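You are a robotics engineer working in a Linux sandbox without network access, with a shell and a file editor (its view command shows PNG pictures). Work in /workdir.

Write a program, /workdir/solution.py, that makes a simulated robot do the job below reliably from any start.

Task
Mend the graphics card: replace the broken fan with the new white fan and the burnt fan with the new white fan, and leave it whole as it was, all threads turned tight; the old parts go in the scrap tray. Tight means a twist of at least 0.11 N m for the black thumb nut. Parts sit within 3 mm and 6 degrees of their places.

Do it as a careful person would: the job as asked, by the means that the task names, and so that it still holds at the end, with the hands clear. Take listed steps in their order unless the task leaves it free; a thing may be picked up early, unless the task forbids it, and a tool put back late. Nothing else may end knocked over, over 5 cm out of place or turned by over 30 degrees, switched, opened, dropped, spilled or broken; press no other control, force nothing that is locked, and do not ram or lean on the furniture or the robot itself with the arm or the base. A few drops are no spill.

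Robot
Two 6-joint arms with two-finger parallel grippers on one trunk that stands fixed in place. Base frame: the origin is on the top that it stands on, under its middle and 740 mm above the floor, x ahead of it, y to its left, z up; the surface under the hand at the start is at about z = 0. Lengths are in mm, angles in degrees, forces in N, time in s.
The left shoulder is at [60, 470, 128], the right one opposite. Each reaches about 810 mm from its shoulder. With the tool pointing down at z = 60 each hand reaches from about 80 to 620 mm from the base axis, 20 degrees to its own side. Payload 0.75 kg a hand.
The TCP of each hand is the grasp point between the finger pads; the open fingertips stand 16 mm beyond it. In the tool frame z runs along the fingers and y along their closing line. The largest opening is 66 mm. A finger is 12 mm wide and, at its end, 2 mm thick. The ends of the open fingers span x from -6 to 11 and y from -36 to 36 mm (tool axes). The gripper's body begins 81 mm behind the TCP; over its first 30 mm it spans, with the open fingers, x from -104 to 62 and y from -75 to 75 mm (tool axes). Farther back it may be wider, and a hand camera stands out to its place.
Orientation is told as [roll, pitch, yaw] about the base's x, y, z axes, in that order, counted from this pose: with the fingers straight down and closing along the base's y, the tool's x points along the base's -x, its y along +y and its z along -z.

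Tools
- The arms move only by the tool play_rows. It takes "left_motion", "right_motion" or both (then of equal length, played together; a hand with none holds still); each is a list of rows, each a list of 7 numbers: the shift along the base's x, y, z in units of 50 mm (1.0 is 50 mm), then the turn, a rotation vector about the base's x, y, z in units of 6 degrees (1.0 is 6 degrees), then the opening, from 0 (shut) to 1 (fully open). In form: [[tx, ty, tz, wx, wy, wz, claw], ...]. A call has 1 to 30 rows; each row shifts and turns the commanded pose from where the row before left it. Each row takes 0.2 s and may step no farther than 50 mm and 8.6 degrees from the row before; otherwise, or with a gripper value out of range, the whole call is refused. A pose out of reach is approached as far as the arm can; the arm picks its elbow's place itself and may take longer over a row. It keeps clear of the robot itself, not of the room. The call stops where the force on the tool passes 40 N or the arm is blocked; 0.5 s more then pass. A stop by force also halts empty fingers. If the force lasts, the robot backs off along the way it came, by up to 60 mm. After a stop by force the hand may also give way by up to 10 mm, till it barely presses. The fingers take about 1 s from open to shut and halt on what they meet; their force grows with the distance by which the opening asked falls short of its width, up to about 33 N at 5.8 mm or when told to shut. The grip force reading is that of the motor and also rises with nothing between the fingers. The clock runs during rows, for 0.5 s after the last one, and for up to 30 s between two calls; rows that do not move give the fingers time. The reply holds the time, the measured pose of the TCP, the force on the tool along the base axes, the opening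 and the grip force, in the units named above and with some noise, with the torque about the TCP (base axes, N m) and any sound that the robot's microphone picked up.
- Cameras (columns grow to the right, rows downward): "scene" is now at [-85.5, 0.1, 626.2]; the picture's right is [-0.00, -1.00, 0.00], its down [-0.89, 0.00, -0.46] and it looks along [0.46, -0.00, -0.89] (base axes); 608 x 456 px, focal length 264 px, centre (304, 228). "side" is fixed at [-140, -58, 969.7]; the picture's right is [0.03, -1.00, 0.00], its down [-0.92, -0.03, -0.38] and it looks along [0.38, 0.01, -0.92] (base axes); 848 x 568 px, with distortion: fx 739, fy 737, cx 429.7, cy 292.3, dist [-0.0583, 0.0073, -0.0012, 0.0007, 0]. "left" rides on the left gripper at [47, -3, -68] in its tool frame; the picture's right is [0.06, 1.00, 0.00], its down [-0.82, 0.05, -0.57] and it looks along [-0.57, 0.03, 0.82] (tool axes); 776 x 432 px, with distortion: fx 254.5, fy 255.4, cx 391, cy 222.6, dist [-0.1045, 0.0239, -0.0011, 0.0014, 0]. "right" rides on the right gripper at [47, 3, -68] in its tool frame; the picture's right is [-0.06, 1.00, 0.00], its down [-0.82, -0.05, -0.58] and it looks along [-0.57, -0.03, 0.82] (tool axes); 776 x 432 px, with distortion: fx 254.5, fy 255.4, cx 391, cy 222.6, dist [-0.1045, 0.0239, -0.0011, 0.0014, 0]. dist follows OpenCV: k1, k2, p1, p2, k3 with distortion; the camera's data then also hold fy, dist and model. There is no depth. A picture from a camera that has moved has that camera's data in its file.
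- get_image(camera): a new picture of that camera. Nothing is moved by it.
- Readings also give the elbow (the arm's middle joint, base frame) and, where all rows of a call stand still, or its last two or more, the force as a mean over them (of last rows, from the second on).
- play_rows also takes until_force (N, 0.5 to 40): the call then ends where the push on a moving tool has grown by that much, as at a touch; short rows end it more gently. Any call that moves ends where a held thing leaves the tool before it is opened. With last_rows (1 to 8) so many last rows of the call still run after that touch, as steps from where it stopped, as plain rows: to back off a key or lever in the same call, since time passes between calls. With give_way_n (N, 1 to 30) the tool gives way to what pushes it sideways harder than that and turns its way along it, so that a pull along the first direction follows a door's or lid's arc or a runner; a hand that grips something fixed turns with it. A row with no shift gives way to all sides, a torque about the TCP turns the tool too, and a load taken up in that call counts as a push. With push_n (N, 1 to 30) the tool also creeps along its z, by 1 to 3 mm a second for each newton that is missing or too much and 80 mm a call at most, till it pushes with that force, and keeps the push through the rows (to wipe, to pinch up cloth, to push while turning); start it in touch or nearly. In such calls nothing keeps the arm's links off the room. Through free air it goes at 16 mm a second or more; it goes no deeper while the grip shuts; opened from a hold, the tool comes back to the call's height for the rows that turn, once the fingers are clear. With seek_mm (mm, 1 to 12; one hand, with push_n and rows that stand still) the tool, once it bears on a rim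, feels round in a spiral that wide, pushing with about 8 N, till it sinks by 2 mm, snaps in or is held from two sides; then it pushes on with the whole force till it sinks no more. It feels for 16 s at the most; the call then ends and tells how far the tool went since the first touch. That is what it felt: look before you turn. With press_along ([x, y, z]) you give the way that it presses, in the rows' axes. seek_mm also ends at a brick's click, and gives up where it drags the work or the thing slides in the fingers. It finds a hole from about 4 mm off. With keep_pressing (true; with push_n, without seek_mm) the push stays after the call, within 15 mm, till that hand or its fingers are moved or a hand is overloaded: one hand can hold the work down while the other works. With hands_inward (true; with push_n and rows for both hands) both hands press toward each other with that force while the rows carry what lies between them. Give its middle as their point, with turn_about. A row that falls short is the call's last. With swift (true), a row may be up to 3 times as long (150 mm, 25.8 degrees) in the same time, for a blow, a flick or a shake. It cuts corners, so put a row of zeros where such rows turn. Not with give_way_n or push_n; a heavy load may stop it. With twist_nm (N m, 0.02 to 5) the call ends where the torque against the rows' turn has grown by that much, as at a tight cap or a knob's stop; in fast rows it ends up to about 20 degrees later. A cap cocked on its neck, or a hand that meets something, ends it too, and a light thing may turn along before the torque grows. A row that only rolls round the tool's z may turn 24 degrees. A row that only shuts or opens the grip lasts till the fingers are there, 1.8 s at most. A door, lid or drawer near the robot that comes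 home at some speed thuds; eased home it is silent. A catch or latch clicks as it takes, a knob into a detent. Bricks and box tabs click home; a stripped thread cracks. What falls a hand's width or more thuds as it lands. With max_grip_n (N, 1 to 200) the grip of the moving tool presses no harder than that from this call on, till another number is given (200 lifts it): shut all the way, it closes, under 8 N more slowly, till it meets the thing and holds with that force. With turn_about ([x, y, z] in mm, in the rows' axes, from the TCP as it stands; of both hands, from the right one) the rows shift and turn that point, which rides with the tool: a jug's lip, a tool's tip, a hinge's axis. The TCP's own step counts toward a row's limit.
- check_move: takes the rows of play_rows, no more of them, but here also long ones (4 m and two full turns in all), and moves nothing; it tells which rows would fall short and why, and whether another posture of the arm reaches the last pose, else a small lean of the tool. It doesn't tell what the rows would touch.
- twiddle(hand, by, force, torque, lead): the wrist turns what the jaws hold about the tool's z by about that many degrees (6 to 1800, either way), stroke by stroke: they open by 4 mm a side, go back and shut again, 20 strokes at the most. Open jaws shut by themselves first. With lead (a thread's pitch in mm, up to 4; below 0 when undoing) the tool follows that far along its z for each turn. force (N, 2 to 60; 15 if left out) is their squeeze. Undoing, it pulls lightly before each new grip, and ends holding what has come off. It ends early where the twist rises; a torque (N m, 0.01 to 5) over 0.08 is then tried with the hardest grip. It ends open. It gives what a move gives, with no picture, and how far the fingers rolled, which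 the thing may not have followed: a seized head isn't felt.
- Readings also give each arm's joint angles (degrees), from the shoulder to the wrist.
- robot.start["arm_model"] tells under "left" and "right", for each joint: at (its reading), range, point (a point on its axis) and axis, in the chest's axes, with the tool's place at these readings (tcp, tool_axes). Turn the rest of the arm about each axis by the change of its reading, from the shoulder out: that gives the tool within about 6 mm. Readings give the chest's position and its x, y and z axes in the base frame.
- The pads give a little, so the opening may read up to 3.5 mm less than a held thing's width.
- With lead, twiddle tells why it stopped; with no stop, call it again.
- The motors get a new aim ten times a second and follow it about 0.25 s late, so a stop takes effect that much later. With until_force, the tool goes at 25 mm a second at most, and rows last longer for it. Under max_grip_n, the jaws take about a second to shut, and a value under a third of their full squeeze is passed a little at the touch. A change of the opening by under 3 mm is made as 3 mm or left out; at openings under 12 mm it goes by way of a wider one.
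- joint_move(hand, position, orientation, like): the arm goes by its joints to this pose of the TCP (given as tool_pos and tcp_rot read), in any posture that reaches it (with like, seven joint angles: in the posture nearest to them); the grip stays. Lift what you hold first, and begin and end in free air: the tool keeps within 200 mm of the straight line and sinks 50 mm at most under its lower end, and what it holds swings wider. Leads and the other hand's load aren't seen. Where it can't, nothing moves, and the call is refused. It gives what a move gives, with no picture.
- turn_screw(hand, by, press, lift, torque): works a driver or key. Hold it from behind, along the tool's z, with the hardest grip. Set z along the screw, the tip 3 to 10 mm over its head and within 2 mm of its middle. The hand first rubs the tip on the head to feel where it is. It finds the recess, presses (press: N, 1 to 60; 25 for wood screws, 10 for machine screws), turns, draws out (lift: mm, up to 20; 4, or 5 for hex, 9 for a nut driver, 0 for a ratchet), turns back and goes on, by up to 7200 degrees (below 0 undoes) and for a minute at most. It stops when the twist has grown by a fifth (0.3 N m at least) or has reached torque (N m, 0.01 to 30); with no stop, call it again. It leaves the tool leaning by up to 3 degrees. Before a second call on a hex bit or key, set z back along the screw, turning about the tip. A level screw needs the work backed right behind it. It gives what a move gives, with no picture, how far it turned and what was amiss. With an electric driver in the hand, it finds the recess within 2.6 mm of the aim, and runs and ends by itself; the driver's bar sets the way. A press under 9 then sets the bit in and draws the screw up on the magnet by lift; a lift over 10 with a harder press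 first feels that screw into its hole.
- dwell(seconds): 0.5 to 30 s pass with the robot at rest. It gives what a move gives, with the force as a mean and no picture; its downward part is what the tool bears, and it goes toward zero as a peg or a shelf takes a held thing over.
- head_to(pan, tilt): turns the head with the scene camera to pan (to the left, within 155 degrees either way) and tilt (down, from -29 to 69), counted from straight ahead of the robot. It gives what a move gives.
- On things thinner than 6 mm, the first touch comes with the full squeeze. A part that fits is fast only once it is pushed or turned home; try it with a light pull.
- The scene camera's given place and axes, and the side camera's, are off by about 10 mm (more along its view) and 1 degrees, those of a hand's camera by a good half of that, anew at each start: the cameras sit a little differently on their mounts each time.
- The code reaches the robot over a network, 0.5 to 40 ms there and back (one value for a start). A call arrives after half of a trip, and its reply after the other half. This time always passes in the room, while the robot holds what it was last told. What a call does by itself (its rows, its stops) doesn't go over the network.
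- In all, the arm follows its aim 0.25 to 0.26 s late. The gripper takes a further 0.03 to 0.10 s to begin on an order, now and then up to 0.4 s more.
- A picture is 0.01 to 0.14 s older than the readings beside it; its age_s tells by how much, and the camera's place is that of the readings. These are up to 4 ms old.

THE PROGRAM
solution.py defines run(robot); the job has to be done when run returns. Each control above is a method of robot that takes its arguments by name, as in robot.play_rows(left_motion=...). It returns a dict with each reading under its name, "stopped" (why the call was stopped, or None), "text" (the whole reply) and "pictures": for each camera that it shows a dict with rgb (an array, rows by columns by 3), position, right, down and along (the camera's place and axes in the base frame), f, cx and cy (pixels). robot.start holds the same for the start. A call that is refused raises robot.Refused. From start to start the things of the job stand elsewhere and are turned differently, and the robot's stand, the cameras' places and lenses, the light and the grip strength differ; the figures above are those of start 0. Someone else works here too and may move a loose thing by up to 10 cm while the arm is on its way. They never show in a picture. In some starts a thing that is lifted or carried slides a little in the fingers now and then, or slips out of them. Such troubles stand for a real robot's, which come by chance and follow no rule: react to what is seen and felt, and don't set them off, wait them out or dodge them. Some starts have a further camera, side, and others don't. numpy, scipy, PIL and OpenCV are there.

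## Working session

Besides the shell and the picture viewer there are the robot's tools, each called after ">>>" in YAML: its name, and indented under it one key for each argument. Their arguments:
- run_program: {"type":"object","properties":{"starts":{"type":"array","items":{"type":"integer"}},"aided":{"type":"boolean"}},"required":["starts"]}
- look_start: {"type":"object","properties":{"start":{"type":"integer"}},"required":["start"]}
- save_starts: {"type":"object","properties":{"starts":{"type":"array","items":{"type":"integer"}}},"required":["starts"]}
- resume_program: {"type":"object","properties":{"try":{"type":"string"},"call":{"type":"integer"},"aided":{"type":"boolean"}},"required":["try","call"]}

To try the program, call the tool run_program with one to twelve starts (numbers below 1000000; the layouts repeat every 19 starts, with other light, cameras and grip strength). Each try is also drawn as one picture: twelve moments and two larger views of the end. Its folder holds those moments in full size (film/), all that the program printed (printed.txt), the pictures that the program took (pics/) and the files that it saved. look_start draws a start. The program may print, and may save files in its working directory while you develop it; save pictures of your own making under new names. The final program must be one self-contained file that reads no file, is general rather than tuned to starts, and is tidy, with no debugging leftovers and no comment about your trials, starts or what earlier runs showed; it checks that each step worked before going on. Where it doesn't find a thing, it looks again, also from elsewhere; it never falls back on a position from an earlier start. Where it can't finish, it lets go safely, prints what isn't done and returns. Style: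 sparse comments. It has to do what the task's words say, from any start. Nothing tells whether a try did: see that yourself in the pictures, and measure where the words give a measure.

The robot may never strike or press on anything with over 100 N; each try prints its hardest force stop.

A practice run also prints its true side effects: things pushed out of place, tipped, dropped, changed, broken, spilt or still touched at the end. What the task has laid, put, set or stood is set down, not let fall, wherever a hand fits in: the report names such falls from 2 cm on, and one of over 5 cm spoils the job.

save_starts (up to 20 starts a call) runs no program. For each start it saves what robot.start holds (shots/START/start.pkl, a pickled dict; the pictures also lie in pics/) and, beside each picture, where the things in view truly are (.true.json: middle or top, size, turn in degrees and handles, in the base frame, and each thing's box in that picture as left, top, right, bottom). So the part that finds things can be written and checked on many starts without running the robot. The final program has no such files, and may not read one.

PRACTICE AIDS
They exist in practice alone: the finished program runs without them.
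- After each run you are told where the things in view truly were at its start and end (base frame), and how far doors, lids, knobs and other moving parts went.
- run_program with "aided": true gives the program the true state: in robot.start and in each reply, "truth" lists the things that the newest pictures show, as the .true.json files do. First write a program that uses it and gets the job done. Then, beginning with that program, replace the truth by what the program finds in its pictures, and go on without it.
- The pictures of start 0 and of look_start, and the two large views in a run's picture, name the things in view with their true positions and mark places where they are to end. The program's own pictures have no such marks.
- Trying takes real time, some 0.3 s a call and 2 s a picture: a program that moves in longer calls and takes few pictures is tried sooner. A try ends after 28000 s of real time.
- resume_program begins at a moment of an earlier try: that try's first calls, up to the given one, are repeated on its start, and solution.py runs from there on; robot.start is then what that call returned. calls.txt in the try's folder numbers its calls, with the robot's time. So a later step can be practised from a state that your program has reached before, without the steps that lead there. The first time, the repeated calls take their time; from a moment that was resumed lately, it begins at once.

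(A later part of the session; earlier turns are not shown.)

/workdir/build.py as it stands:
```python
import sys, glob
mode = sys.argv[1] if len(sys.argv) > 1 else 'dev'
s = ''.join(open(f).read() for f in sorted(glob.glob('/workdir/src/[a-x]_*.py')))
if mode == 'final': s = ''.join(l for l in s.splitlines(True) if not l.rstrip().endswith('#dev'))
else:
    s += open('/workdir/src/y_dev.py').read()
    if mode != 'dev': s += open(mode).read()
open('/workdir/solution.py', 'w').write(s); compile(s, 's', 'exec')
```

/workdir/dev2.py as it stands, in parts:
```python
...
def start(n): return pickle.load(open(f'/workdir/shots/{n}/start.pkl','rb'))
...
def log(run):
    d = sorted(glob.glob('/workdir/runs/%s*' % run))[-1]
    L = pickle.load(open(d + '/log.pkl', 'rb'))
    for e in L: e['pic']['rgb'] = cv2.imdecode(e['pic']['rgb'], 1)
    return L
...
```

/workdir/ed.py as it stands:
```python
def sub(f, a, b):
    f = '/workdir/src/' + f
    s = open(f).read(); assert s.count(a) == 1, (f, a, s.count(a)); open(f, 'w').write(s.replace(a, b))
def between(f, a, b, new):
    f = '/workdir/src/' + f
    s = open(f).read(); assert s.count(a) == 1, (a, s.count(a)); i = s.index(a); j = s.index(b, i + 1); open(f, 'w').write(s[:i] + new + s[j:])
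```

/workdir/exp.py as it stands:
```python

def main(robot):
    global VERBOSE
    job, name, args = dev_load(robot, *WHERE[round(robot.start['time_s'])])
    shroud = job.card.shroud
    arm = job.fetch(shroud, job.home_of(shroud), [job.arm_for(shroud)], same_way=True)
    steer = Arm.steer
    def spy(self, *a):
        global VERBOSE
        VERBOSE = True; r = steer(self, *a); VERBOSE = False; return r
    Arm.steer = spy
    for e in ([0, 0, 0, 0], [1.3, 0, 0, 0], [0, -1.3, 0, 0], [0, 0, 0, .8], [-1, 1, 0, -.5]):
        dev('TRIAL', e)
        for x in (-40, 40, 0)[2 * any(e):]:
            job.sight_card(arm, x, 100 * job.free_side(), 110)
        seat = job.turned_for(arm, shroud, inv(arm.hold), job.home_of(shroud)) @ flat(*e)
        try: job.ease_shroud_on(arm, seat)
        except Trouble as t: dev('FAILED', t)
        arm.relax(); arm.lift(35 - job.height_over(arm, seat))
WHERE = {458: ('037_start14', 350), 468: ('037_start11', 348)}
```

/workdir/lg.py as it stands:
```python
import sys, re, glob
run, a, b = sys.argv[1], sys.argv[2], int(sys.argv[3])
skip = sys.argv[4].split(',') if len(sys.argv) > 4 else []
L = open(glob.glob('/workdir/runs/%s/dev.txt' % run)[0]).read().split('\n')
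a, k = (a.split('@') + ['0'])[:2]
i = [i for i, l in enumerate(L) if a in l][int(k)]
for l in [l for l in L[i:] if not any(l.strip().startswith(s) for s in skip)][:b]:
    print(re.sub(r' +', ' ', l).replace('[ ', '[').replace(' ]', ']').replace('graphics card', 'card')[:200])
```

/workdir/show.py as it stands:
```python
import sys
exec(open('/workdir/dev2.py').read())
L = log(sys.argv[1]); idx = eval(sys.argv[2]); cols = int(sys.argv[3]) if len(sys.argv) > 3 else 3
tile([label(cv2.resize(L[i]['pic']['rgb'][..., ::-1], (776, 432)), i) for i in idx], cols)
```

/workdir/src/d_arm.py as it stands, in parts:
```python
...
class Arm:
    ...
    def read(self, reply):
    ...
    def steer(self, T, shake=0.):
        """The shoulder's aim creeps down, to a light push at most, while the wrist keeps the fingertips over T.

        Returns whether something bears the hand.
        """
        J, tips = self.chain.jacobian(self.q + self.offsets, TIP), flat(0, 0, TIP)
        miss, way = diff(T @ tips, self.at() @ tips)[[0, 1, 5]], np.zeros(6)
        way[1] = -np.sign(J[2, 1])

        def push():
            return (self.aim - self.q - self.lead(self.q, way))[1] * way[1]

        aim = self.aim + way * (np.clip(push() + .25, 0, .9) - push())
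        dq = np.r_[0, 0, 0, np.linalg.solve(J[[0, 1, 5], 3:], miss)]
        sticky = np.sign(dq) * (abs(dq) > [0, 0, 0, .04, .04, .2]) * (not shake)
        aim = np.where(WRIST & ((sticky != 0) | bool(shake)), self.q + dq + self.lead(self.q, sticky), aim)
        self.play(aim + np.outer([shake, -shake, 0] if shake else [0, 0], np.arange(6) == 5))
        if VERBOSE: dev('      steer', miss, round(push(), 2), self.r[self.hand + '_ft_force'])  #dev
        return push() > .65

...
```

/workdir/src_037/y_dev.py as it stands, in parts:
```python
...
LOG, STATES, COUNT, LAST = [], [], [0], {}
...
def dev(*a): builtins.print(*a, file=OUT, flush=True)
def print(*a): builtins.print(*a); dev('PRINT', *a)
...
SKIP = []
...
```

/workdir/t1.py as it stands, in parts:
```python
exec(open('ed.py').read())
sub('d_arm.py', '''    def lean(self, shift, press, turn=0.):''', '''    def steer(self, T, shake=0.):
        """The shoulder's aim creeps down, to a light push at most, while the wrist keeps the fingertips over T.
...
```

```bash
cd /workdir && cat > t2.py <<'EOF'
import sys,re
L=open('/workdir/runs/%s/dev.txt'%sys.argv[1]).read().split('\n')
L=L[[i for i,l in enumerate(L) if l.startswith('TRIAL')][0]:]
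out='';pre=''
for l in L:
    l=re.sub(r' +',' ',l).replace('[ ','[').replace(' ]',']').strip()
    if l.startswith('steer'): pre=' push'+l.split(']')[1].split('[')[0]
    elif l.startswith('over'):
        v=[float(x) for x in l[6:-1].split()]
        if len(sys.argv)>2: print('  %.1f %.1f z%.1f p%.1f y%.1f'%(v[0],v[1],v[2],v[4],v[5]),pre); pre=''
        else: print('%.0f'%v[2],end=' ')
    elif l.startswith(('TRIAL','FAILED','PRINT','FORCE')): print('\n'+l)
    elif l.startswith(('inspect','settle')): print('|'+l[0] if len(sys.argv)<3 else l,end=' ' if len(sys.argv)<3 else '\n')
EOF
python3 t2.py 039_start14 v
```

```text
TRIAL [0, 0, 0, 0]
inspect shroud [0] 122 0.97 [-0.16 -0.04 -0.37 0.64 -0.08 -0.12]
settle 4 [0. -0.25 -0.03 -0.35 0.34 0.04]
  0.2 -0.1 z17.4 p0.3 y0.0 
  -0.0 -0.2 z17.4 p0.4 y0.1  push 0.03 
  -1.1 0.5 z17.3 p0.7 y0.1  push 0.27 
  -0.8 0.1 z14.6 p0.4 y0.1  push 0.21 
  0.0 -0.3 z11.6 p-0.1 y0.1  push 0.11 
  -0.1 -0.2 z9.8 p-0.3 y0.0  push 0.09 
  0.0 0.0 z9.1 p-0.1 y0.1  push 0.37 
  0.8 0.1 z5.6 p-0.8 y0.2  push 0.16 
  0.7 -0.1 z3.3 p-0.9 y0.1  push 0.12 
  0.2 0.2 z2.2 p-0.8 y0.1  push 0.29 
  0.2 0.1 z1.6 p-1.1 y0.1  push 0.25 
  0.2 0.3 z0.9 p-1.1 y0.1  push 0.45 
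inspect shroud [0] 122 0.96 [0.06 -0.02 -0.12 -0.03 -0.99 0.03]
  0.2 0.3 z1.0 p-0.1 y0.0 
  0.1 0.3 z0.9 p-0.1 y0.0 

TRIAL [1.3, 0, 0, 0]
inspect shroud [0] 122 0.96 [-0.05 0.03 0.05 0.18 0.02 -0.]
settle 4 [-0.27 0.04 -0.22 -0.06 0.48 0.03]
  -0.1 -0.2 z17.2 p0.6 y0.0 
  0.1 0.4 z17.2 p0.5 y0.1  push -0.05 
  -0.3 0.1 z17.1 p0.6 y0.1  push 0.21 
  0.1 -0.2 z14.2 p0.3 y0.1  push 0.13 
  0.5 -0.3 z12.0 p-0.0 y0.1  push 0.08 
  -0.3 0.2 z11.0 p0.2 y0.1  push 0.24 
  0.2 -0.3 z8.7 p-0.1 y0.1  push 0.23 
  0.3 -0.4 z5.8 p-0.3 y0.1  push 0.15 
  -0.6 -0.1 z4.4 p-0.2 y0.1  push 0.21 
  0.3 0.5 z2.3 p-0.7 y0.2  push 0.19 
  -0.1 0.3 z1.9 p-0.6 y0.2  push 0.42 
  -0.6 0.2 z0.8 p-0.6 y0.1  push 0.5 
inspect shroud [0] 122 0.95 [0.03 -0.03 -0.08 -0.09 -0.5 0.03]
  -0.6 0.2 z0.9 p-0.1 y0.0 
  -0.6 0.3 z1.1 p-0.1 y0.1 

TRIAL [0, -1.3, 0, 0]
inspect shroud [0] 122 0.95 [-0.07 0.03 0.05 0.13 0.01 0.]
settle 6 [0.31 0.3 1.25 0.03 -0.07 -0.14]
  -0.2 0.4 z18.7 p0.5 y-0.1 
  0.5 -0.1 z18.9 p0.3 y0.2  push -0.0 
  0.4 -0.2 z17.4 p0.2 y0.2  push 0.09 
  -0.6 0.5 z17.1 p0.6 y0.1  push 0.32 
  -0.6 0.3 z16.0 p0.3 y0.1  push 0.35 
  0.6 -0.4 z13.1 p-0.2 y0.1  push 0.28 
  0.1 0.0 z12.6 p-0.1 y0.1  push 0.49 
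  -0.3 0.6 z12.2 p0.0 y0.1  push 0.7 
  1.3 1.4 z6.3 p-0.7 y0.4  push 0.19 
  1.2 1.3 z5.0 p-0.7 y0.1  push 0.32 
  0.6 0.8 z2.3 p-0.7 y-0.0  push 0.26 
  0.2 1.0 z1.7 p-0.7 y-0.0  push 0.39 
  0.2 1.0 z1.6 p-0.7 y-0.0  push 0.64 
  -0.0 0.7 z0.9 p-0.8 y-0.0  push 0.73 
inspect shroud [0] 121 0.95 [0.08 -0.04 -0.12 -0.12 -0.79 0.]
  -0.0 0.7 z1.0 p0.0 y-0.0 
  -0.1 0.8 z1.0 p0.0 y0.1 

TRIAL [0, 0, 0, 0.8]
inspect shroud [0] 122 0.95 [-0.06 0.03 0.05 0.11 -0. 0.01]
settle 4 [-0.01 0.47 0.47 0.79 0.24 -0.08]
  -0.5 0.1 z17.9 p1.3 y-0.1 
  -0.3 0.3 z17.8 p1.2 y0.0  push 0.23 
  1.6 -0.7 z16.3 p0.6 y0.1  push 0.3 
  1.2 -0.3 z15.0 p0.6 y0.0  push 0.37 
  1.0 -0.2 z12.8 p0.5 y0.0  push 0.34 
  0.1 -0.6 z11.6 p0.7 y-0.1  push 0.52 
  0.2 -0.7 z10.8 p0.6 y-0.1  push 0.65 
  -0.2 -0.5 z10.2 p0.6 y-0.1  push 0.78 
  1.4 0.1 z5.1 p0.0 y-0.3  push 0.3 
  1.4 0.2 z4.9 p0.0 y-0.3  push 0.53 
  0.2 0.4 z3.6 p0.2 y-0.3  push 0.57 
  1.6 0.1 z1.7 p-0.3 y-0.3  push 0.5 
  1.6 0.1 z1.6 p-0.3 y-0.3  push 0.75 
inspect shroud [0] 121 0.95 [0.02 -0.04 -0.12 -0.1 -0.57 0.07]
  1.5 0.1 z1.7 p0.3 y-0.4 
  1.5 0.0 z1.6 p0.3 y-0.4 

TRIAL [-1, 1, 0, -0.5]
inspect shroud [0] 121 0.94 [-0.08 0.04 0.07 0.18 0.04 0.01]
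settle 4 [0.32 -0.23 -0.47 0.3 0.06 0.04]
  0.3 0.3 z17.0 p0.8 y0.0 
  -0.2 -0.1 z17.0 p0.9 y0.2  push -0.02 
  -0.3 -0.1 z17.0 p0.9 y0.2  push 0.22 
  0.2 -0.3 z15.0 p0.6 y0.2  push 0.2 
  0.6 -0.6 z12.6 p0.4 y0.2  push 0.24 
  0.7 -0.5 z12.1 p0.3 y0.2  push 0.42 
  0.9 -0.0 z10.5 p0.2 y0.2  push 0.49 
  0.9 -0.3 z6.7 p-0.1 y0.2  push 0.24 
  0.9 -0.3 z6.2 p-0.2 y0.2  push 0.4 
  0.8 -0.1 z3.6 p-0.3 y0.2  push 0.38 
  0.9 0.0 z2.2 p-0.4 y0.2  push 0.47 
  0.9 0.0 z2.2 p-0.4 y0.2  push 0.72 
inspect shroud [0] 121 0.95 [0.08 -0.04 -0.06 -0.27 0.16 -0.01]
  1.0 0.1 z2.3 p-0.6 y0.2 
  0.8 -0.5 z2.2 p-0.5 y0.5 
```

```bash
cd /workdir && python3 - <<'EOF'
exec(open('ed.py').read())
sub('d_arm.py', "dq = np.r_[0, 0, 0, np.linalg.solve(J[[0, 1, 5], 3:], miss)]", "dq = np.r_[0, 0, 0, .7 * np.linalg.solve(J[[0, 1, 5], 3:], miss)]")
EOF
python3 build.py exp.py
```

```text
(no output)
```

>>> resume_program:
  try: "037_start11"
  call: 348
  aided: true

```text
start 11: the program ran to its end; ended at 469 s after 0 calls; force stops 0; side effects: none; picture: runs/040_start11/film.png
truly, at the start (base frame, mm): clamped graphics card middle [248.0, 30.0, 36.0], turned -101.0 degrees; white fan middle [214.0, 385.0, 10.0], turned -64.0 degrees; white fan middle [248.0, 30.0, 54.0], turned -101.0 degrees; white fan middle [251.0, 310.0, 10.0], turned -64.0 degrees; red shroud middle [248.0, 30.0, 59.0], turned -101.0 degrees; black thumb nut middle [266.0, 127.0, 72.0], turned -101.0 degrees; black thumb nut middle [230.0, -68.0, 72.0], turned -101.0 degrees; broken fan middle [259.0, 87.0, 54.0], turned -101.0 degrees; burnt fan middle [237.0, -27.0, 54.0], turned -101.0 degrees; vga scrap top [214.0, -249.0, 4.0], turned -60.0 degrees; scrap tray middle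 [214.0, -249.0, 14.0], turned -60.0 degrees; graphics card leaflet middle [485.0, 36.0, 133.0], turned -81.0 degrees; spares tray middle [233.0, 347.0, 6.0], turned -64.0 degrees
truly, at the end (base frame, mm): clamped graphics card middle [248.0, 30.0, 36.0], turned -101.0 degrees; white fan middle [259.0, 87.0, 54.0], turned -101.0 degrees; white fan middle [248.0, 30.0, 54.0], turned -101.0 degrees; white fan middle [237.0, -27.0, 54.0], turned -100.0 degrees; red shroud middle [116.0, 135.0, 5.0], turned -91.0 degrees; black thumb nut middle [31.0, 146.0, 9.0], turned -60.0 degrees; black thumb nut middle [121.0, -132.0, 9.0], turned -1.0 degrees; broken fan middle [198.0, -212.0, 10.0], turned -59.0 degrees; burnt fan middle [235.0, -282.0, 10.0], turned -59.0 degrees; vga scrap top [214.0, -249.0, 4.0], turned -60.0 degrees; graphics card leaflet middle [485.0, 36.0, 133.0], turned -81.0 degrees; yellow cloth middle [293.0, -587.0, 18.0], its own corners [[178.0, -602.0, 2.0], [280.0, -582.0, 1.0], [345.0, -509.0, 6.0], [255.0, -639.0, 2.0]], 22% lying open; scrap tray middle [214.0, -249.0, 14.0], turned -60.0 degrees; spares tray middle [233.0, 347.0, 6.0], turned -64.0 degrees
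Traceback (most recent call last):
  File "solution.py", line 1521, in run
    if 'main' in globals(): main(robot)
                            ~~~~^^^^^^^
  File "solution.py", line 1539, in main
    job, name, args = dev_load(robot, *WHERE[round(robot.start['time_s'])])
                                       ~~~~~^^^^^^^^^^^^^^^^^^^^^^^^^^^^^^
KeyError: 469
```

```bash
cd /workdir && python3 t2.py 040_start11
```

```text
Traceback (most recent call last):
  File "/workdir/t2.py", line 3, in <module>
    L=L[[i for i,l in enumerate(L) if l.startswith('TRIAL')][0]:]
        ~~~~~~~~~~~~~~~~~~~~~~~~~~~~~~~~~~~~~~~~~~~~~~~~~~~~^^^
IndexError: list index out of range
```

```bash
cd /workdir && cat >> src/y_dev.py <<'EOF'
def dev_here(robot):
    import glob, io
    class U(pickle.Unpickler):
        def persistent_load(s, k): return robot if k == 'robot' else None if k == 'view' else globals()[k]
    for f in sorted(glob.glob('/workdir/runs/*/states.pkl'), reverse=True):
        for c, n, b in reversed(pickle.load(open(f, 'rb'))):
            try: job, name, args = U(io.BytesIO(b)).load()
            except Exception: break
            if all(abs(np.array(a.joints) - robot.start[a.hand + '_joint angles']).max() < .6 for a in job.arms) and abs(max(a.r['time_s'] for a in job.arms) - robot.start['time_s']) < 4:
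                COUNT[0] = c; dev('STATE', f, c, n); SKIP[:] = name, args
                return job
EOF
sed -i 's/job, name, args = dev_load(robot, \*WHERE.*/job = dev_here(robot)/; /^WHERE/d' exp.py; python3 build.py exp.py
```

```text
(no output)
```

>>> resume_program:
  try: "037_start11"
  call: 348
  aided: true

```text
start 11: the program ran to its end; ended at 633 s after 165 calls; force stops 0; side effects: vga shroud is still touched; picture: runs/041_start11/film.png
truly, at the start (base frame, mm): clamped graphics card middle [248.0, 30.0, 36.0], turned -101.0 degrees; white fan middle [214.0, 385.0, 10.0], turned -64.0 degrees; white fan middle [248.0, 30.0, 54.0], turned -101.0 degrees; white fan middle [251.0, 310.0, 10.0], turned -64.0 degrees; red shroud middle [248.0, 30.0, 59.0], turned -101.0 degrees; black thumb nut middle [266.0, 127.0, 72.0], turned -101.0 degrees; black thumb nut middle [230.0, -68.0, 72.0], turned -101.0 degrees; broken fan middle [259.0, 87.0, 54.0], turned -101.0 degrees; burnt fan middle [237.0, -27.0, 54.0], turned -101.0 degrees; vga scrap top [214.0, -249.0, 4.0], turned -60.0 degrees; scrap tray middle [214.0, -249.0, 14.0], turned -60.0 degrees; graphics card leaflet middle [485.0, 36.0, 133.0], turned -81.0 degrees; spares tray middle [233.0, 347.0, 6.0], turned -64.0 degrees
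truly, at the end (base frame, mm): clamped graphics card middle [248.0, 30.0, 36.0], turned -101.0 degrees; white fan middle [259.0, 87.0, 54.0], turned -101.0 degrees; white fan middle [248.0, 30.0, 54.0], turned -101.0 degrees; white fan middle [237.0, -27.0, 54.0], turned -100.0 degrees; red shroud middle [250.0, 33.0, 90.0], turned -102.0 degrees; black thumb nut middle [31.0, 146.0, 9.0], turned -60.0 degrees; black thumb nut middle [121.0, -132.0, 9.0], turned -1.0 degrees; broken fan middle [198.0, -212.0, 10.0], turned -59.0 degrees; burnt fan middle [235.0, -282.0, 10.0], turned -59.0 degrees; vga scrap top [214.0, -249.0, 4.0], turned -60.0 degrees; graphics card leaflet middle [485.0, 36.0, 133.0], turned -81.0 degrees; yellow cloth middle [293.0, -587.0, 18.0], its own corners [[178.0, -602.0, 2.0], [280.0, -582.0, 1.0], [345.0, -509.0, 6.0], [255.0, -639.0, 2.0]], 22% lying open; scrap tray middle [214.0, -249.0, 14.0], turned -60.0 degrees; spares tray middle [233.0, 347.0, 6.0], turned -64.0 degrees
```

```bash
cd /workdir && python3 t2.py 041_start11
```

```text
TRIAL [0, 0, 0, 0]
|i |s 17 17 15 13 11 9 8 4 3 1 |i 1 1 
TRIAL [1.3, 0, 0, 0]
|i |s 16 14 14 12 12 6 3 3 2 2 1 |i 1 1 
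TRIAL [0, -1.3, 0, 0]
|i |s 16 16 16 13 12 10 7 4 3 2 1 |i 1 1 
TRIAL [0, 0, 0, 0.8]
|i |s 16 16 16 13 12 12 7 5 3 1 |i 1 1 
TRIAL [-1, 1, 0, -0.5]
|i |s 17 17 15 15 14 14 13 13 13 13 13 13 13 13 13 13 13 |i 13 13 |i |s 17 17 17 14 13 13 13 13 13 13 13 13 13 13 13 13 13 |i 13 13 
FAILED the shroud does not go over the studs
25 
```

```bash
cd /workdir && grep -h PRINT runs/03[067]_start*/dev.txt | sort | uniq -c | sort -rn; grep -c 'does not go into' runs/03[067]_start*/dev.txt; for r in runs/03[67]_start*; do echo -n "$r nut pecks: "; awk '/STEP put_on_nut/{f=1} f&&/over/{n++} END{print n/2}' $r/dev.txt; done
```

```text
     17 PRINT put_on_nut: the thumb nut is not to be seen
     16 PRINT fit_fan: the fan does not go into its seat
      7 PRINT scrap_fan: something lies under the broken fan
      7 PRINT put_on_shroud: the hand does not get to its place
      6 PRINT put_on_shroud: the shroud does not go over the studs
      6 PRINT put_on_shroud: the fingers meet something beside the shroud
      6 PRINT The graphics card is mended.
      4 PRINT scrap_fan: the broken fan is not to be seen
      4 PRINT put_on_shroud: the shroud slipped out of the fingers
      4 PRINT Traceback (most recent call last):
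      3 PRINT scrap_fan: the scrap tray is not to be seen
      2 PRINT fit_fan: it found no way there; nothing moved
      2 PRINT Not done: put the shroud back; screw the first thumb nut tight; screw the second thumb nut tight
      1 PRINT scrap_fan: the burnt fan slipped out of the fingers
      1 PRINT scrap_fan: the broken fan slipped out of the fingers
      1 PRINT put_on_shroud: the shroud is not to be seen
      1 PRINT put_on_nut: the hand does not get to its place
      1 PRINT put_on_nut: the fingers did not close on the thumb nut
      1 PRINT Not done: screw the first thumb nut tight; screw the second thumb nut tight
runs/030_start10/dev.txt:0
runs/030_start12/dev.txt:9
runs/030_start18/dev.txt:0
runs/030_start2/dev.txt:0
runs/030_start3/dev.txt:3
runs/030_start5/dev.txt:3
runs/030_start6/dev.txt:0
runs/030_start8/dev.txt:0
runs/036_start10/dev.txt:0
runs/036_start12/dev.txt:1
runs/036_start2/dev.txt:1
runs/037_start11/dev.txt:0
runs/037_start13/dev.txt:0
runs/037_start14/dev.txt:0
runs/037_start15/dev.txt:1
runs/037_start17/dev.txt:0
runs/037_start9/dev.txt:1
runs/036_start10 nut pecks: 0
runs/036_start12 nut pecks: 0
runs/036_start2 nut pecks: 2
runs/037_start11 nut pecks: 6
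runs/037_start13 nut pecks: 2
runs/037_start14 nut pecks: 2
runs/037_start15 nut pecks: 9
runs/037_start17 nut pecks: 0
runs/037_start9 nut pecks: 3
```

```bash
cd /workdir && python3 lg.py 037_start13 'STEP put_on_shroud' 150 inspect,over,settle | cut -c1-190 | head -90
```

```text
STEP put_on_shroud t 510.6
 call 378
 plan [(1, 'left', 0, 0), (17, 'left', 180, 0)]
 look #58 left shroud [(0.92, [0.0, 2.0, 0.0, 0.0])] [(147, 1.0, 0.1)] off [0. 0.4 0.4 -1.8 0.6 -0.2] T [44.2 203. 0.4 -100.3 0.]
 plan [(1, 'left', 0, 0), (67, 'left', 180, 0)]
 look #59 left shroud [(0.87, [-2.0, -0.0, 0.0, 0.0])] [(141, 1.0, 0.1)] off [-0. 0.3 0.3 -1.7 0.8 -0.2] T [43.4 204. 0.3 -100.2 0.]
 TEXT 527.3 heard: thud | stopped in row 13 (left hand): the held thing left the tool; the commanded pose is now the measured one
PRINT put_on_shroud: the shroud slipped out of the fingers
STEP put_on_shroud t 530.4
 call 392
 plan [(302, 'left', 0, 0), (316, 'left', 180, 0)]
 look #60 left shroud [(0.87, [-4.0, -20.0, 0.0, 0.0]), (0.82, [-8.0, -18.0, 12.0, 0.0])] [(138, 0.93, 0.2), (138, 0.93, 0.2)] off [0. 0.6 0.4 -1.8 0.7 -0.2] T [265.2 73.3 2.3 -80.7 8.5]
 look #61 left shroud [(0.89, [-2.0, -0.0, 0.0, 0.0])] [(143, 0.91, 0.2)] off [-0.7 0.5 0.3 -2.1 0.8 -0.1] T [272.2 76. 1.9 -80. 8.5]
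 plan [(302, 'left', 0, 0), (366, 'left', 180, 0)]
 FELL SHORT [3.02 -1.78 0.48 0.93 0.5 0.55]
 look #62 left shroud [(0.87, [-2.0, 16.0, 0.0, 0.0]), (0.8, [-6.0, 16.0, 12.0, 0.0])] [(127, 0.82, 0.3), (118, 0.76, 0.2)] off [-0.6 0.3 0.2 -2.1 0.8 -0.1] T [270.4 76.4 -4.2 -80.3 3.8]
 look #63 left shroud [(0.88, [2.0, -2.0, -0.0, 0.0])] [(133, 0.85, 0.2)] off [0.5 1.2 -0.4 -2.5 0.1 0.4] T [264.8 67.3 -2.2 -81. 6.9]
 look #64 left shroud [(0.85, [-2.0, -4.0, 0.0, 0.0])] [(124, 0.85, 0.1)] off [0.4 1.9 -1. -2.2 -0.3 0.5] T [263.8 64.4 -0.8 -80.6 10.2]
 NOT SEEN look #65 left card [] []
 candidates card [(0.22, [60.0, 45.0]), (0.18, [322.0, -22.0])]
 NOT SEEN look #67 left card [] []
 candidates card [(0.96, [172.0, 27.0]), (0.65, [331.0, -77.0]), (0.6, [311.0, 94.0])]
 TEXT 578.8 heard: thud | stopped in row 4 (left hand): the held thing left the tool; the commanded pose is now the measured one
PRINT put_on_shroud: the shroud slipped out of the fingers
STEP put_on_shroud t 581.5
 call 432
 plan [(1, 'left', 0, 0), (17, 'left', 180, 0)]
 NOT SEEN look #69 left shroud [] []
 candidates shroud [(0.9, [325.0, 448.0]), (0.07, [340.0, 183.0])]
 look #71 left shroud [(0.91, [-6.0, 4.0, 0.0, -2.0]), (0.77, [-10.0, 2.0, 12.0, 0.0])] [(150, 1.0, 0.2), (150, 1.0, 0.2)] off [0.4 1.8 -1.1 -2.3 -0.2 0.5] T [324.9 453.8 -0.9 -44.1 0.8]
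 plan [(4, 'left', 0, 0), (64, 'left', 180, 0)]
 look #72 left shroud [(0.9, [-2.0, -2.0, 0.0, 0.0])] [(141, 1.0, 0.1)] off [0.2 1.7 -1.1 -1.7 0.6 0.6] T [319.2 452.2 -1.6 -43.7 0.2]
 NOT SEEN look #73 left card [] []
 candidates card [(0.31, [53.0, 46.0]), (0.2, [324.0, -71.0])]
 NOT SEEN look #75 left card [] []
 candidates card [(0.96, [176.0, 28.0]), (0.58, [324.0, -71.0]), (0.24, [36.0, 51.0]), (0.2, [55.0, -39.0])]
 NOT SEEN look #77 left card [(0.48, [10.0, 26.0, 0.0, 0.0])] [(32, 0.43, 0.3)]
 candidates card [(0.18, [74.0, -31.0]), (0.11, [290.0, 89.0]), (0.11, [324.0, -71.0])]
 look #79 left card [(0.51, [11.0, 25.0, 0.0, -1.0])] [(57, 0.93, 0.2)] off [0.1 1.2 -1.1 -1.6 1.1 0.6] T [194.6 19.9 0. -80. 0.]
 look #80 left card [(0.88, [0.0, 1.0, 0.0, 0.0])] [(71, 0.99, 0.2)] off [-0. 1. -1.1 -1.7 1.2 0.5] T [194.9 20.8 0. -80. 0.]
 look #81 left card [(0.9, [-2.0, -1.0, 0.0, 0.0])] [(49, 0.98, 0.2)] off [-0.1 0.8 -0.8 -1.7 1. 0.5] T [194.5 22.3 0. -80. 0.]
 look #82 left card [(0.88, [1.0, 0.0, -0.0, 0.0])] [(48, 0.94, 0.2)] off [-0.1 0.8 -0.7 -1.7 1. 0.5] T [194.4 22.3 0. -80. 0.]
PRINT put_on_shroud: the shroud does not go over the studs
STEP put_on_shroud t 681.6
 call 518
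 look #91 left card [(0.87, [1.0, 1.0, -0.0, 0.0])] [(72, 0.99, 0.2)] off [-0.1 0.8 -0.7 -1.7 1.2 0.4] T [194.4 22.5 0. -80.1 0.]
 look #92 left card [(0.91, [-1.0, -1.0, 0.0, 0.0])] [(49, 0.98, 0.2)] off [-0.1 0.7 -0.7 -1.8 1.1 0.4] T [194.3 22.8 0. -80.1 0.]
 look #93 left card [(0.92, [0.0, 1.0, 0.0, 0.0])] [(59, 0.95, 0.2)] off [-0.1 0.7 -0.7 -1.7 1.1 0.3] T [194.2 22.9 0. -80.2 0.]
STEP put_on_nut thumb nut t 730.0
 call 565
 plan [(0, 'left', 0, 0), (1, 'left', 15, 0), (2, 'left', -15, 0)]
 look #98 left thumb nut [(0.97, [6.0, 4.0, 0.0, 0.0])] [(34, 0.94, 0.3), (34, 0.94, 0.3)] off [-0.1 0.9 -0.2 -1.7 1. 0.3] T [126.9 212.1 0.8 -76.3 0.]
 plan [(0, 'left', 0, 0), (1, 'left', 15, 0), (2, 'left', -15, 0)]
 look #99 left thumb nut [(0.92, [-3.0, 0.0, 0.0, 0.0])] [(33, 0.92, 0.3), (33, 0.92, 0.3)] off [-0.2 1. -0.2 -1.7 1.2 0.3] T [126.4 213.1 0.6 -76.3 0.]
 look #100 left card [(0.79, [-8.0, 0.0, 0.0, 0.0])] [(115, 1.0, 0.1)] off [-0.2 0.7 -0.3 -1.7 0.9 0.3] T [195. 24.7 0. -80.6 0.]
 look #101 left card [(0.76, [-2.0, 0.0, 0.0, 0.0])] [(109, 1.0, 0.1)] off [-0.2 0.7 -0.2 -1.6 1. 0.3] T [194.4 24.8 0. -80.5 0.]
 held fast 0.2
 follow 0.02
 follow -0.28
 follow -0.17
 follow 0.22
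 follow 0.17
 follow 0.07
 follow -0.18
 follow -0.19
 follow 0.24
 follow -0.08
 follow -0.05
 follow 0.17
 follow 0.14
 follow -0.06
 twist 2170 0.15 0.11
 twist 2174 0.18 0.11
 twist 2178 0.2 0.11
STEP put_on_nut thumb nut t 855.6
 call 671
 plan [(1, 'right', -15, 0), (3, 'right', -30, 0), (3, 'right', 30, 0)]
 look #103 right thumb nut [(0.83, [1.0, -5.0, 0.0, 0.0])] [(36, 1.0, 0.4), (36, 1.0, 0.4)] off [-0.2 0.5 0.5 -1.6 -1.6 1.4] T [100. -115.7 0.7 84.4 0.]
 plan [(1, 'right', -15, 0), (3, 'right', -30, 0), (3, 'right', 30, 0)]
 look #104 right thumb nut [(0.93, [0.0, 0.0, 0.0, 0.0])] [(36, 1.0, 0.3), (36, 1.0, 0.3)] off [-0.3 0.4 0.4 -1.4 -1.5 1.4] T [98.9 -116.2 0.6 84.4 0.]
 look #105 right card [(0.84, [10.0, 8.0, 0.0, -2.0])] [(108, 1.0, 0.1)] off [-0.4 0.2 0.4 -1.3 -1.3 1.4] T [202.3 18.2 0. -82.7 0.]
 look #106 right card [(0.83, [2.0, -0.0, 0.0, 0.0])] [(97, 1.0, 0.1)] off [-0.4 0.3 0.4 -1.4 -1.3 1.4] T [202.3 18.2 0. -82.8 0.]
 held fast 0.1
 follow -0.04
 follow -0.46
 follow 0.39
 follow -0.3
 follow 0.11
 follow -0.14
 follow 0.07
```

```bash
cd /workdir && cat > t3.py <<'EOF'
import sys
exec(open('/workdir/dev2.py').read())
L = log(sys.argv[1]); last={}
for i,e in enumerate(L):
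    for t in e['truth'] or []:
        if any(k in t['name'] for k in sys.argv[2].split(',')) and 'centre' in t:
            v=(t['centre'],t['yaw'],t['tilt'])
            if last.get(t['name'])!=v: print(i,e['call'],t['name'],v)
            last[t['name']]=v
EOF
python3 t3.py 037_start13 'clamped,shroud' | tail -32; python3 show.py 037_start13 '[60,61,62,63,64,65,66,67,68]'
```

```text
62 405 red shroud ([263.0, 69.0, 14.0], -81.0, 160)
65 421 red shroud ([282.0, 79.0, 106.0], -82.0, 168)
66 423 red shroud ([186.0, 38.0, 248.0], -75.0, 169)
67 425 red shroud ([282.0, 79.0, 112.0], -81.0, 169)
68 428 red shroud ([288.0, 438.0, 233.0], -1.0, 169)
69 434 red shroud ([317.0, 449.0, 5.0], -45.0, 0)
73 450 red shroud ([261.0, 81.0, 102.0], -80.0, 0)
74 452 red shroud ([168.0, 33.0, 240.0], -78.0, 0)
75 454 red shroud ([262.0, 81.0, 107.0], -79.0, 0)
76 457 red shroud ([293.0, 438.0, 229.0], -1.0, 1)
77 459 red shroud ([261.0, 82.0, 109.0], -79.0, 0)
78 461 red shroud ([170.0, 33.0, 241.0], -107.0, 0)
79 463 red shroud ([262.0, 80.0, 116.0], -80.0, 0)
80 465 red shroud ([286.0, 69.0, 111.0], -82.0, 0)
81 467 red shroud ([301.0, -11.0, 107.0], -82.0, 1)
82 469 red shroud ([292.0, 30.0, 83.0], -82.0, 2)
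83 471 red shroud ([191.0, 21.0, 88.0], -82.0, 1)
84 480 red shroud ([192.0, 17.0, 71.0], -81.0, 0)
85 483 red shroud ([192.0, 17.0, 86.0], -81.0, 1)
86 491 red shroud ([191.0, 17.0, 71.0], -82.0, 0)
87 494 red shroud ([191.0, 16.0, 86.0], -82.0, 2)
88 504 red shroud ([191.0, 16.0, 71.0], -83.0, 0)
89 507 red shroud ([191.0, 17.0, 88.0], -83.0, 2)
90 515 red shroud ([192.0, 18.0, 72.0], -82.0, 1)
91 520 red shroud ([284.0, 68.0, 101.0], -82.0, 8)
92 522 red shroud ([299.0, -11.0, 106.0], -82.0, 7)
93 524 red shroud ([289.0, 29.0, 92.0], -82.0, 9)
94 526 red shroud ([189.0, 21.0, 92.0], -82.0, 0)
95 541 red shroud ([193.0, 20.0, 71.0], -81.0, 1)
96 544 red shroud ([193.0, 18.0, 84.0], -82.0, 2)
97 562 red shroud ([191.0, 22.0, 59.0], -82.0, 1)
98 567 red shroud ([191.0, 22.0, 59.0], -82.0, 0)
```

View /workdir/v/a.png

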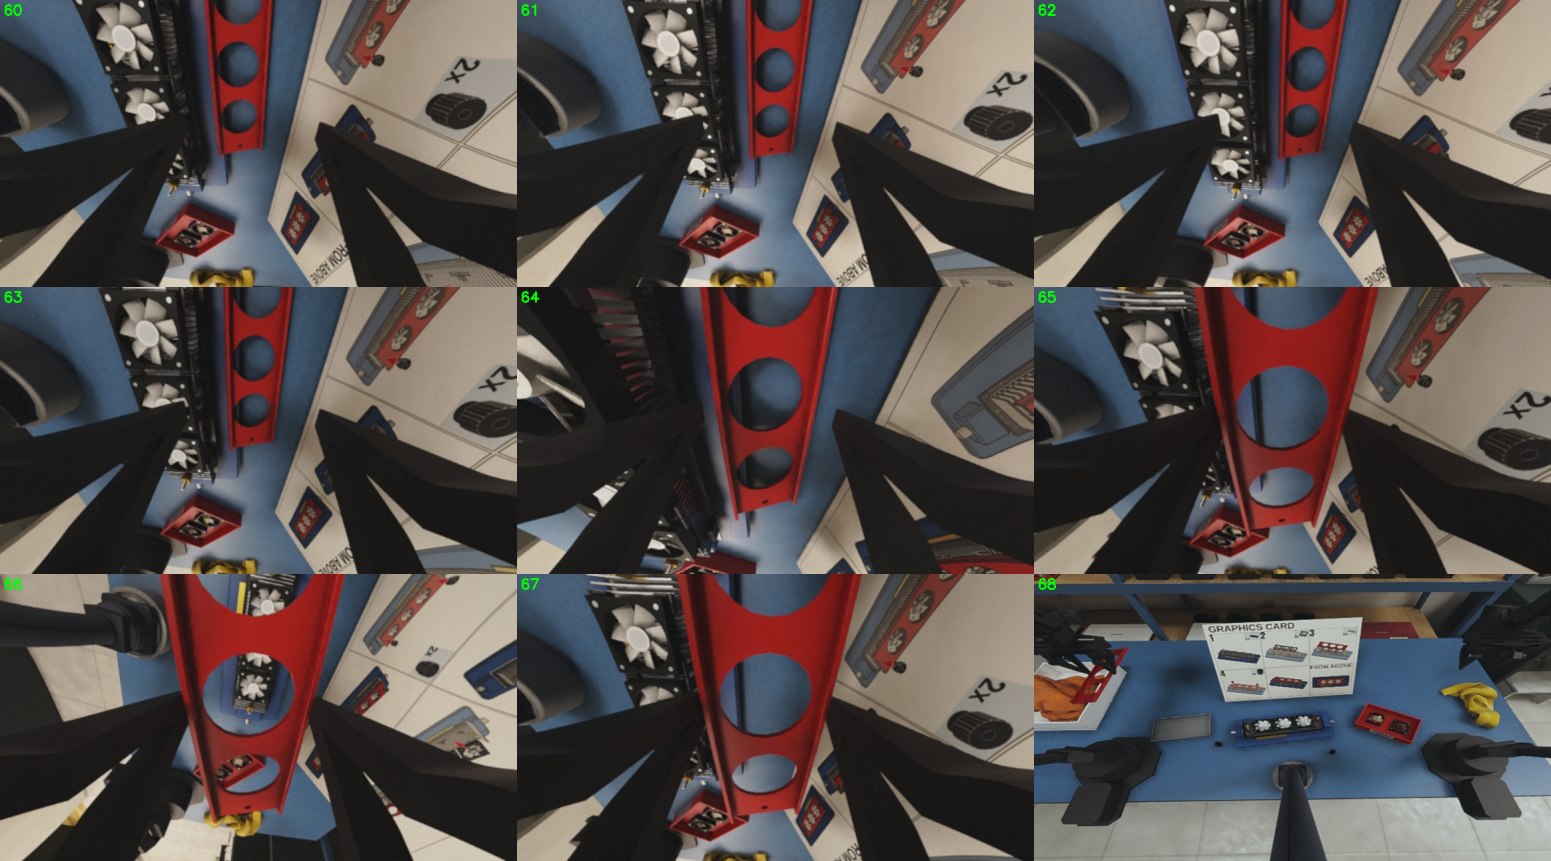

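```bash
cd /workdir && cat slides.py; python3 slides.py 037; python3 slides.py 036; python3 slides.py 030; grep -h 'left the tool' runs/0[23]*/dev.txt | cut -c1-120
```

```text
import sys, re, glob, os
for d in sorted(glob.glob('/workdir/runs/%s_start*' % sys.argv[1])):
    o = []
    for l in open(d + '/dev.txt'):
        if 'slipped' in l: o.append('DROP')
        if l.startswith('   inspect'):
            v = [float(x) for x in re.findall(r'-?\d+\.\d*', [m for m in re.findall(r'\[[^\]]*\]', l) if m.count('.') >= 5][0])]
            o.append(l.split()[1][:3] + ('*' if '-12' in l else '') + ('(%.1f,%.1f,%.1f)' % (v[0], v[2], v[4]) if abs(v[2]) > 2 or abs(v[0]) > 2 or abs(v[4]) > 2.5 else ''))
    print(os.path.basename(d), ' '.join(o))
037_start11 thu thu shr bro new bur new shr shr shr shr shr shr(-0.1,0.1,4.0) shr shr shr shr(-0.0,0.1,3.9) shr shr thu thu
037_start13 thu(1.1,-2.8,0.1) thu shr bro(0.3,3.8,-0.8) new bur new(0.2,6.4,1.2) DROP DROP shr shr shr shr shr shr(-0.1,0.1,2.8) shr shr shr shr(0.7,4.8,1.5) shr shr thu thu
037_start14 thu thu*(-2.0,-1.4,-0.0) thu shr bro new bur new shr shr shr shr shr shr shr shr thu thu
037_start15 thu thu shr bro new bur bur new new shr shr thu thu
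037_start17 thu thu shr(0.1,3.8,-0.0) bro new(0.1,3.9,-0.3) DROP bur new DROP
037_start9 thu thu shr bro new(0.6,4.9,0.4) bur new new shr shr thu thu
036_start10 thu thu shr bro(1.4,4.9,1.3) bro new bur new shr
036_start12 thu thu shr bro new(1.0,5.6,1.8) new bur new shr(0.1,5.0,-0.1) DROP
036_start2 thu thu shr bro new bur new new shr thu thu
030_start10 thu thu shr DROP
030_start12 thu thu shr bro new(0.3,3.5,-0.2) bur new new new new new new
030_start18 thu thu shr bro new bur new shr thu thu
030_start2 thu thu shr bro bro bro bro bro bro(0.9,2.2,-7.5)
030_start3 thu thu shr bro new bur new new new new shr
030_start5 thu thu shr bro new new bur new new new shr shr shr shr thu thu
030_start6 thu thu shr bro new bur new shr thu thu
030_start8 thu thu shr bro new bur new shr thu thu
   TEXT 389.8 heard: thud | stopped in row 11 (left hand): the held thing left the tool; the commanded pose is now the m
   TEXT 535.1 stopped in row 6 (left hand): the held thing left the tool; the commanded pose is now the measured one
   TEXT 527.3 heard: thud | stopped in row 13 (left hand): the held thing left the tool; the commanded pose is now the m
   TEXT 578.8 heard: thud | stopped in row 4 (left hand): the held thing left the tool; the commanded pose is now the me
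   TEXT 423.3 heard: thud | stopped in row 11 (right hand): the held thing left the tool; the commanded pose is now the 
```

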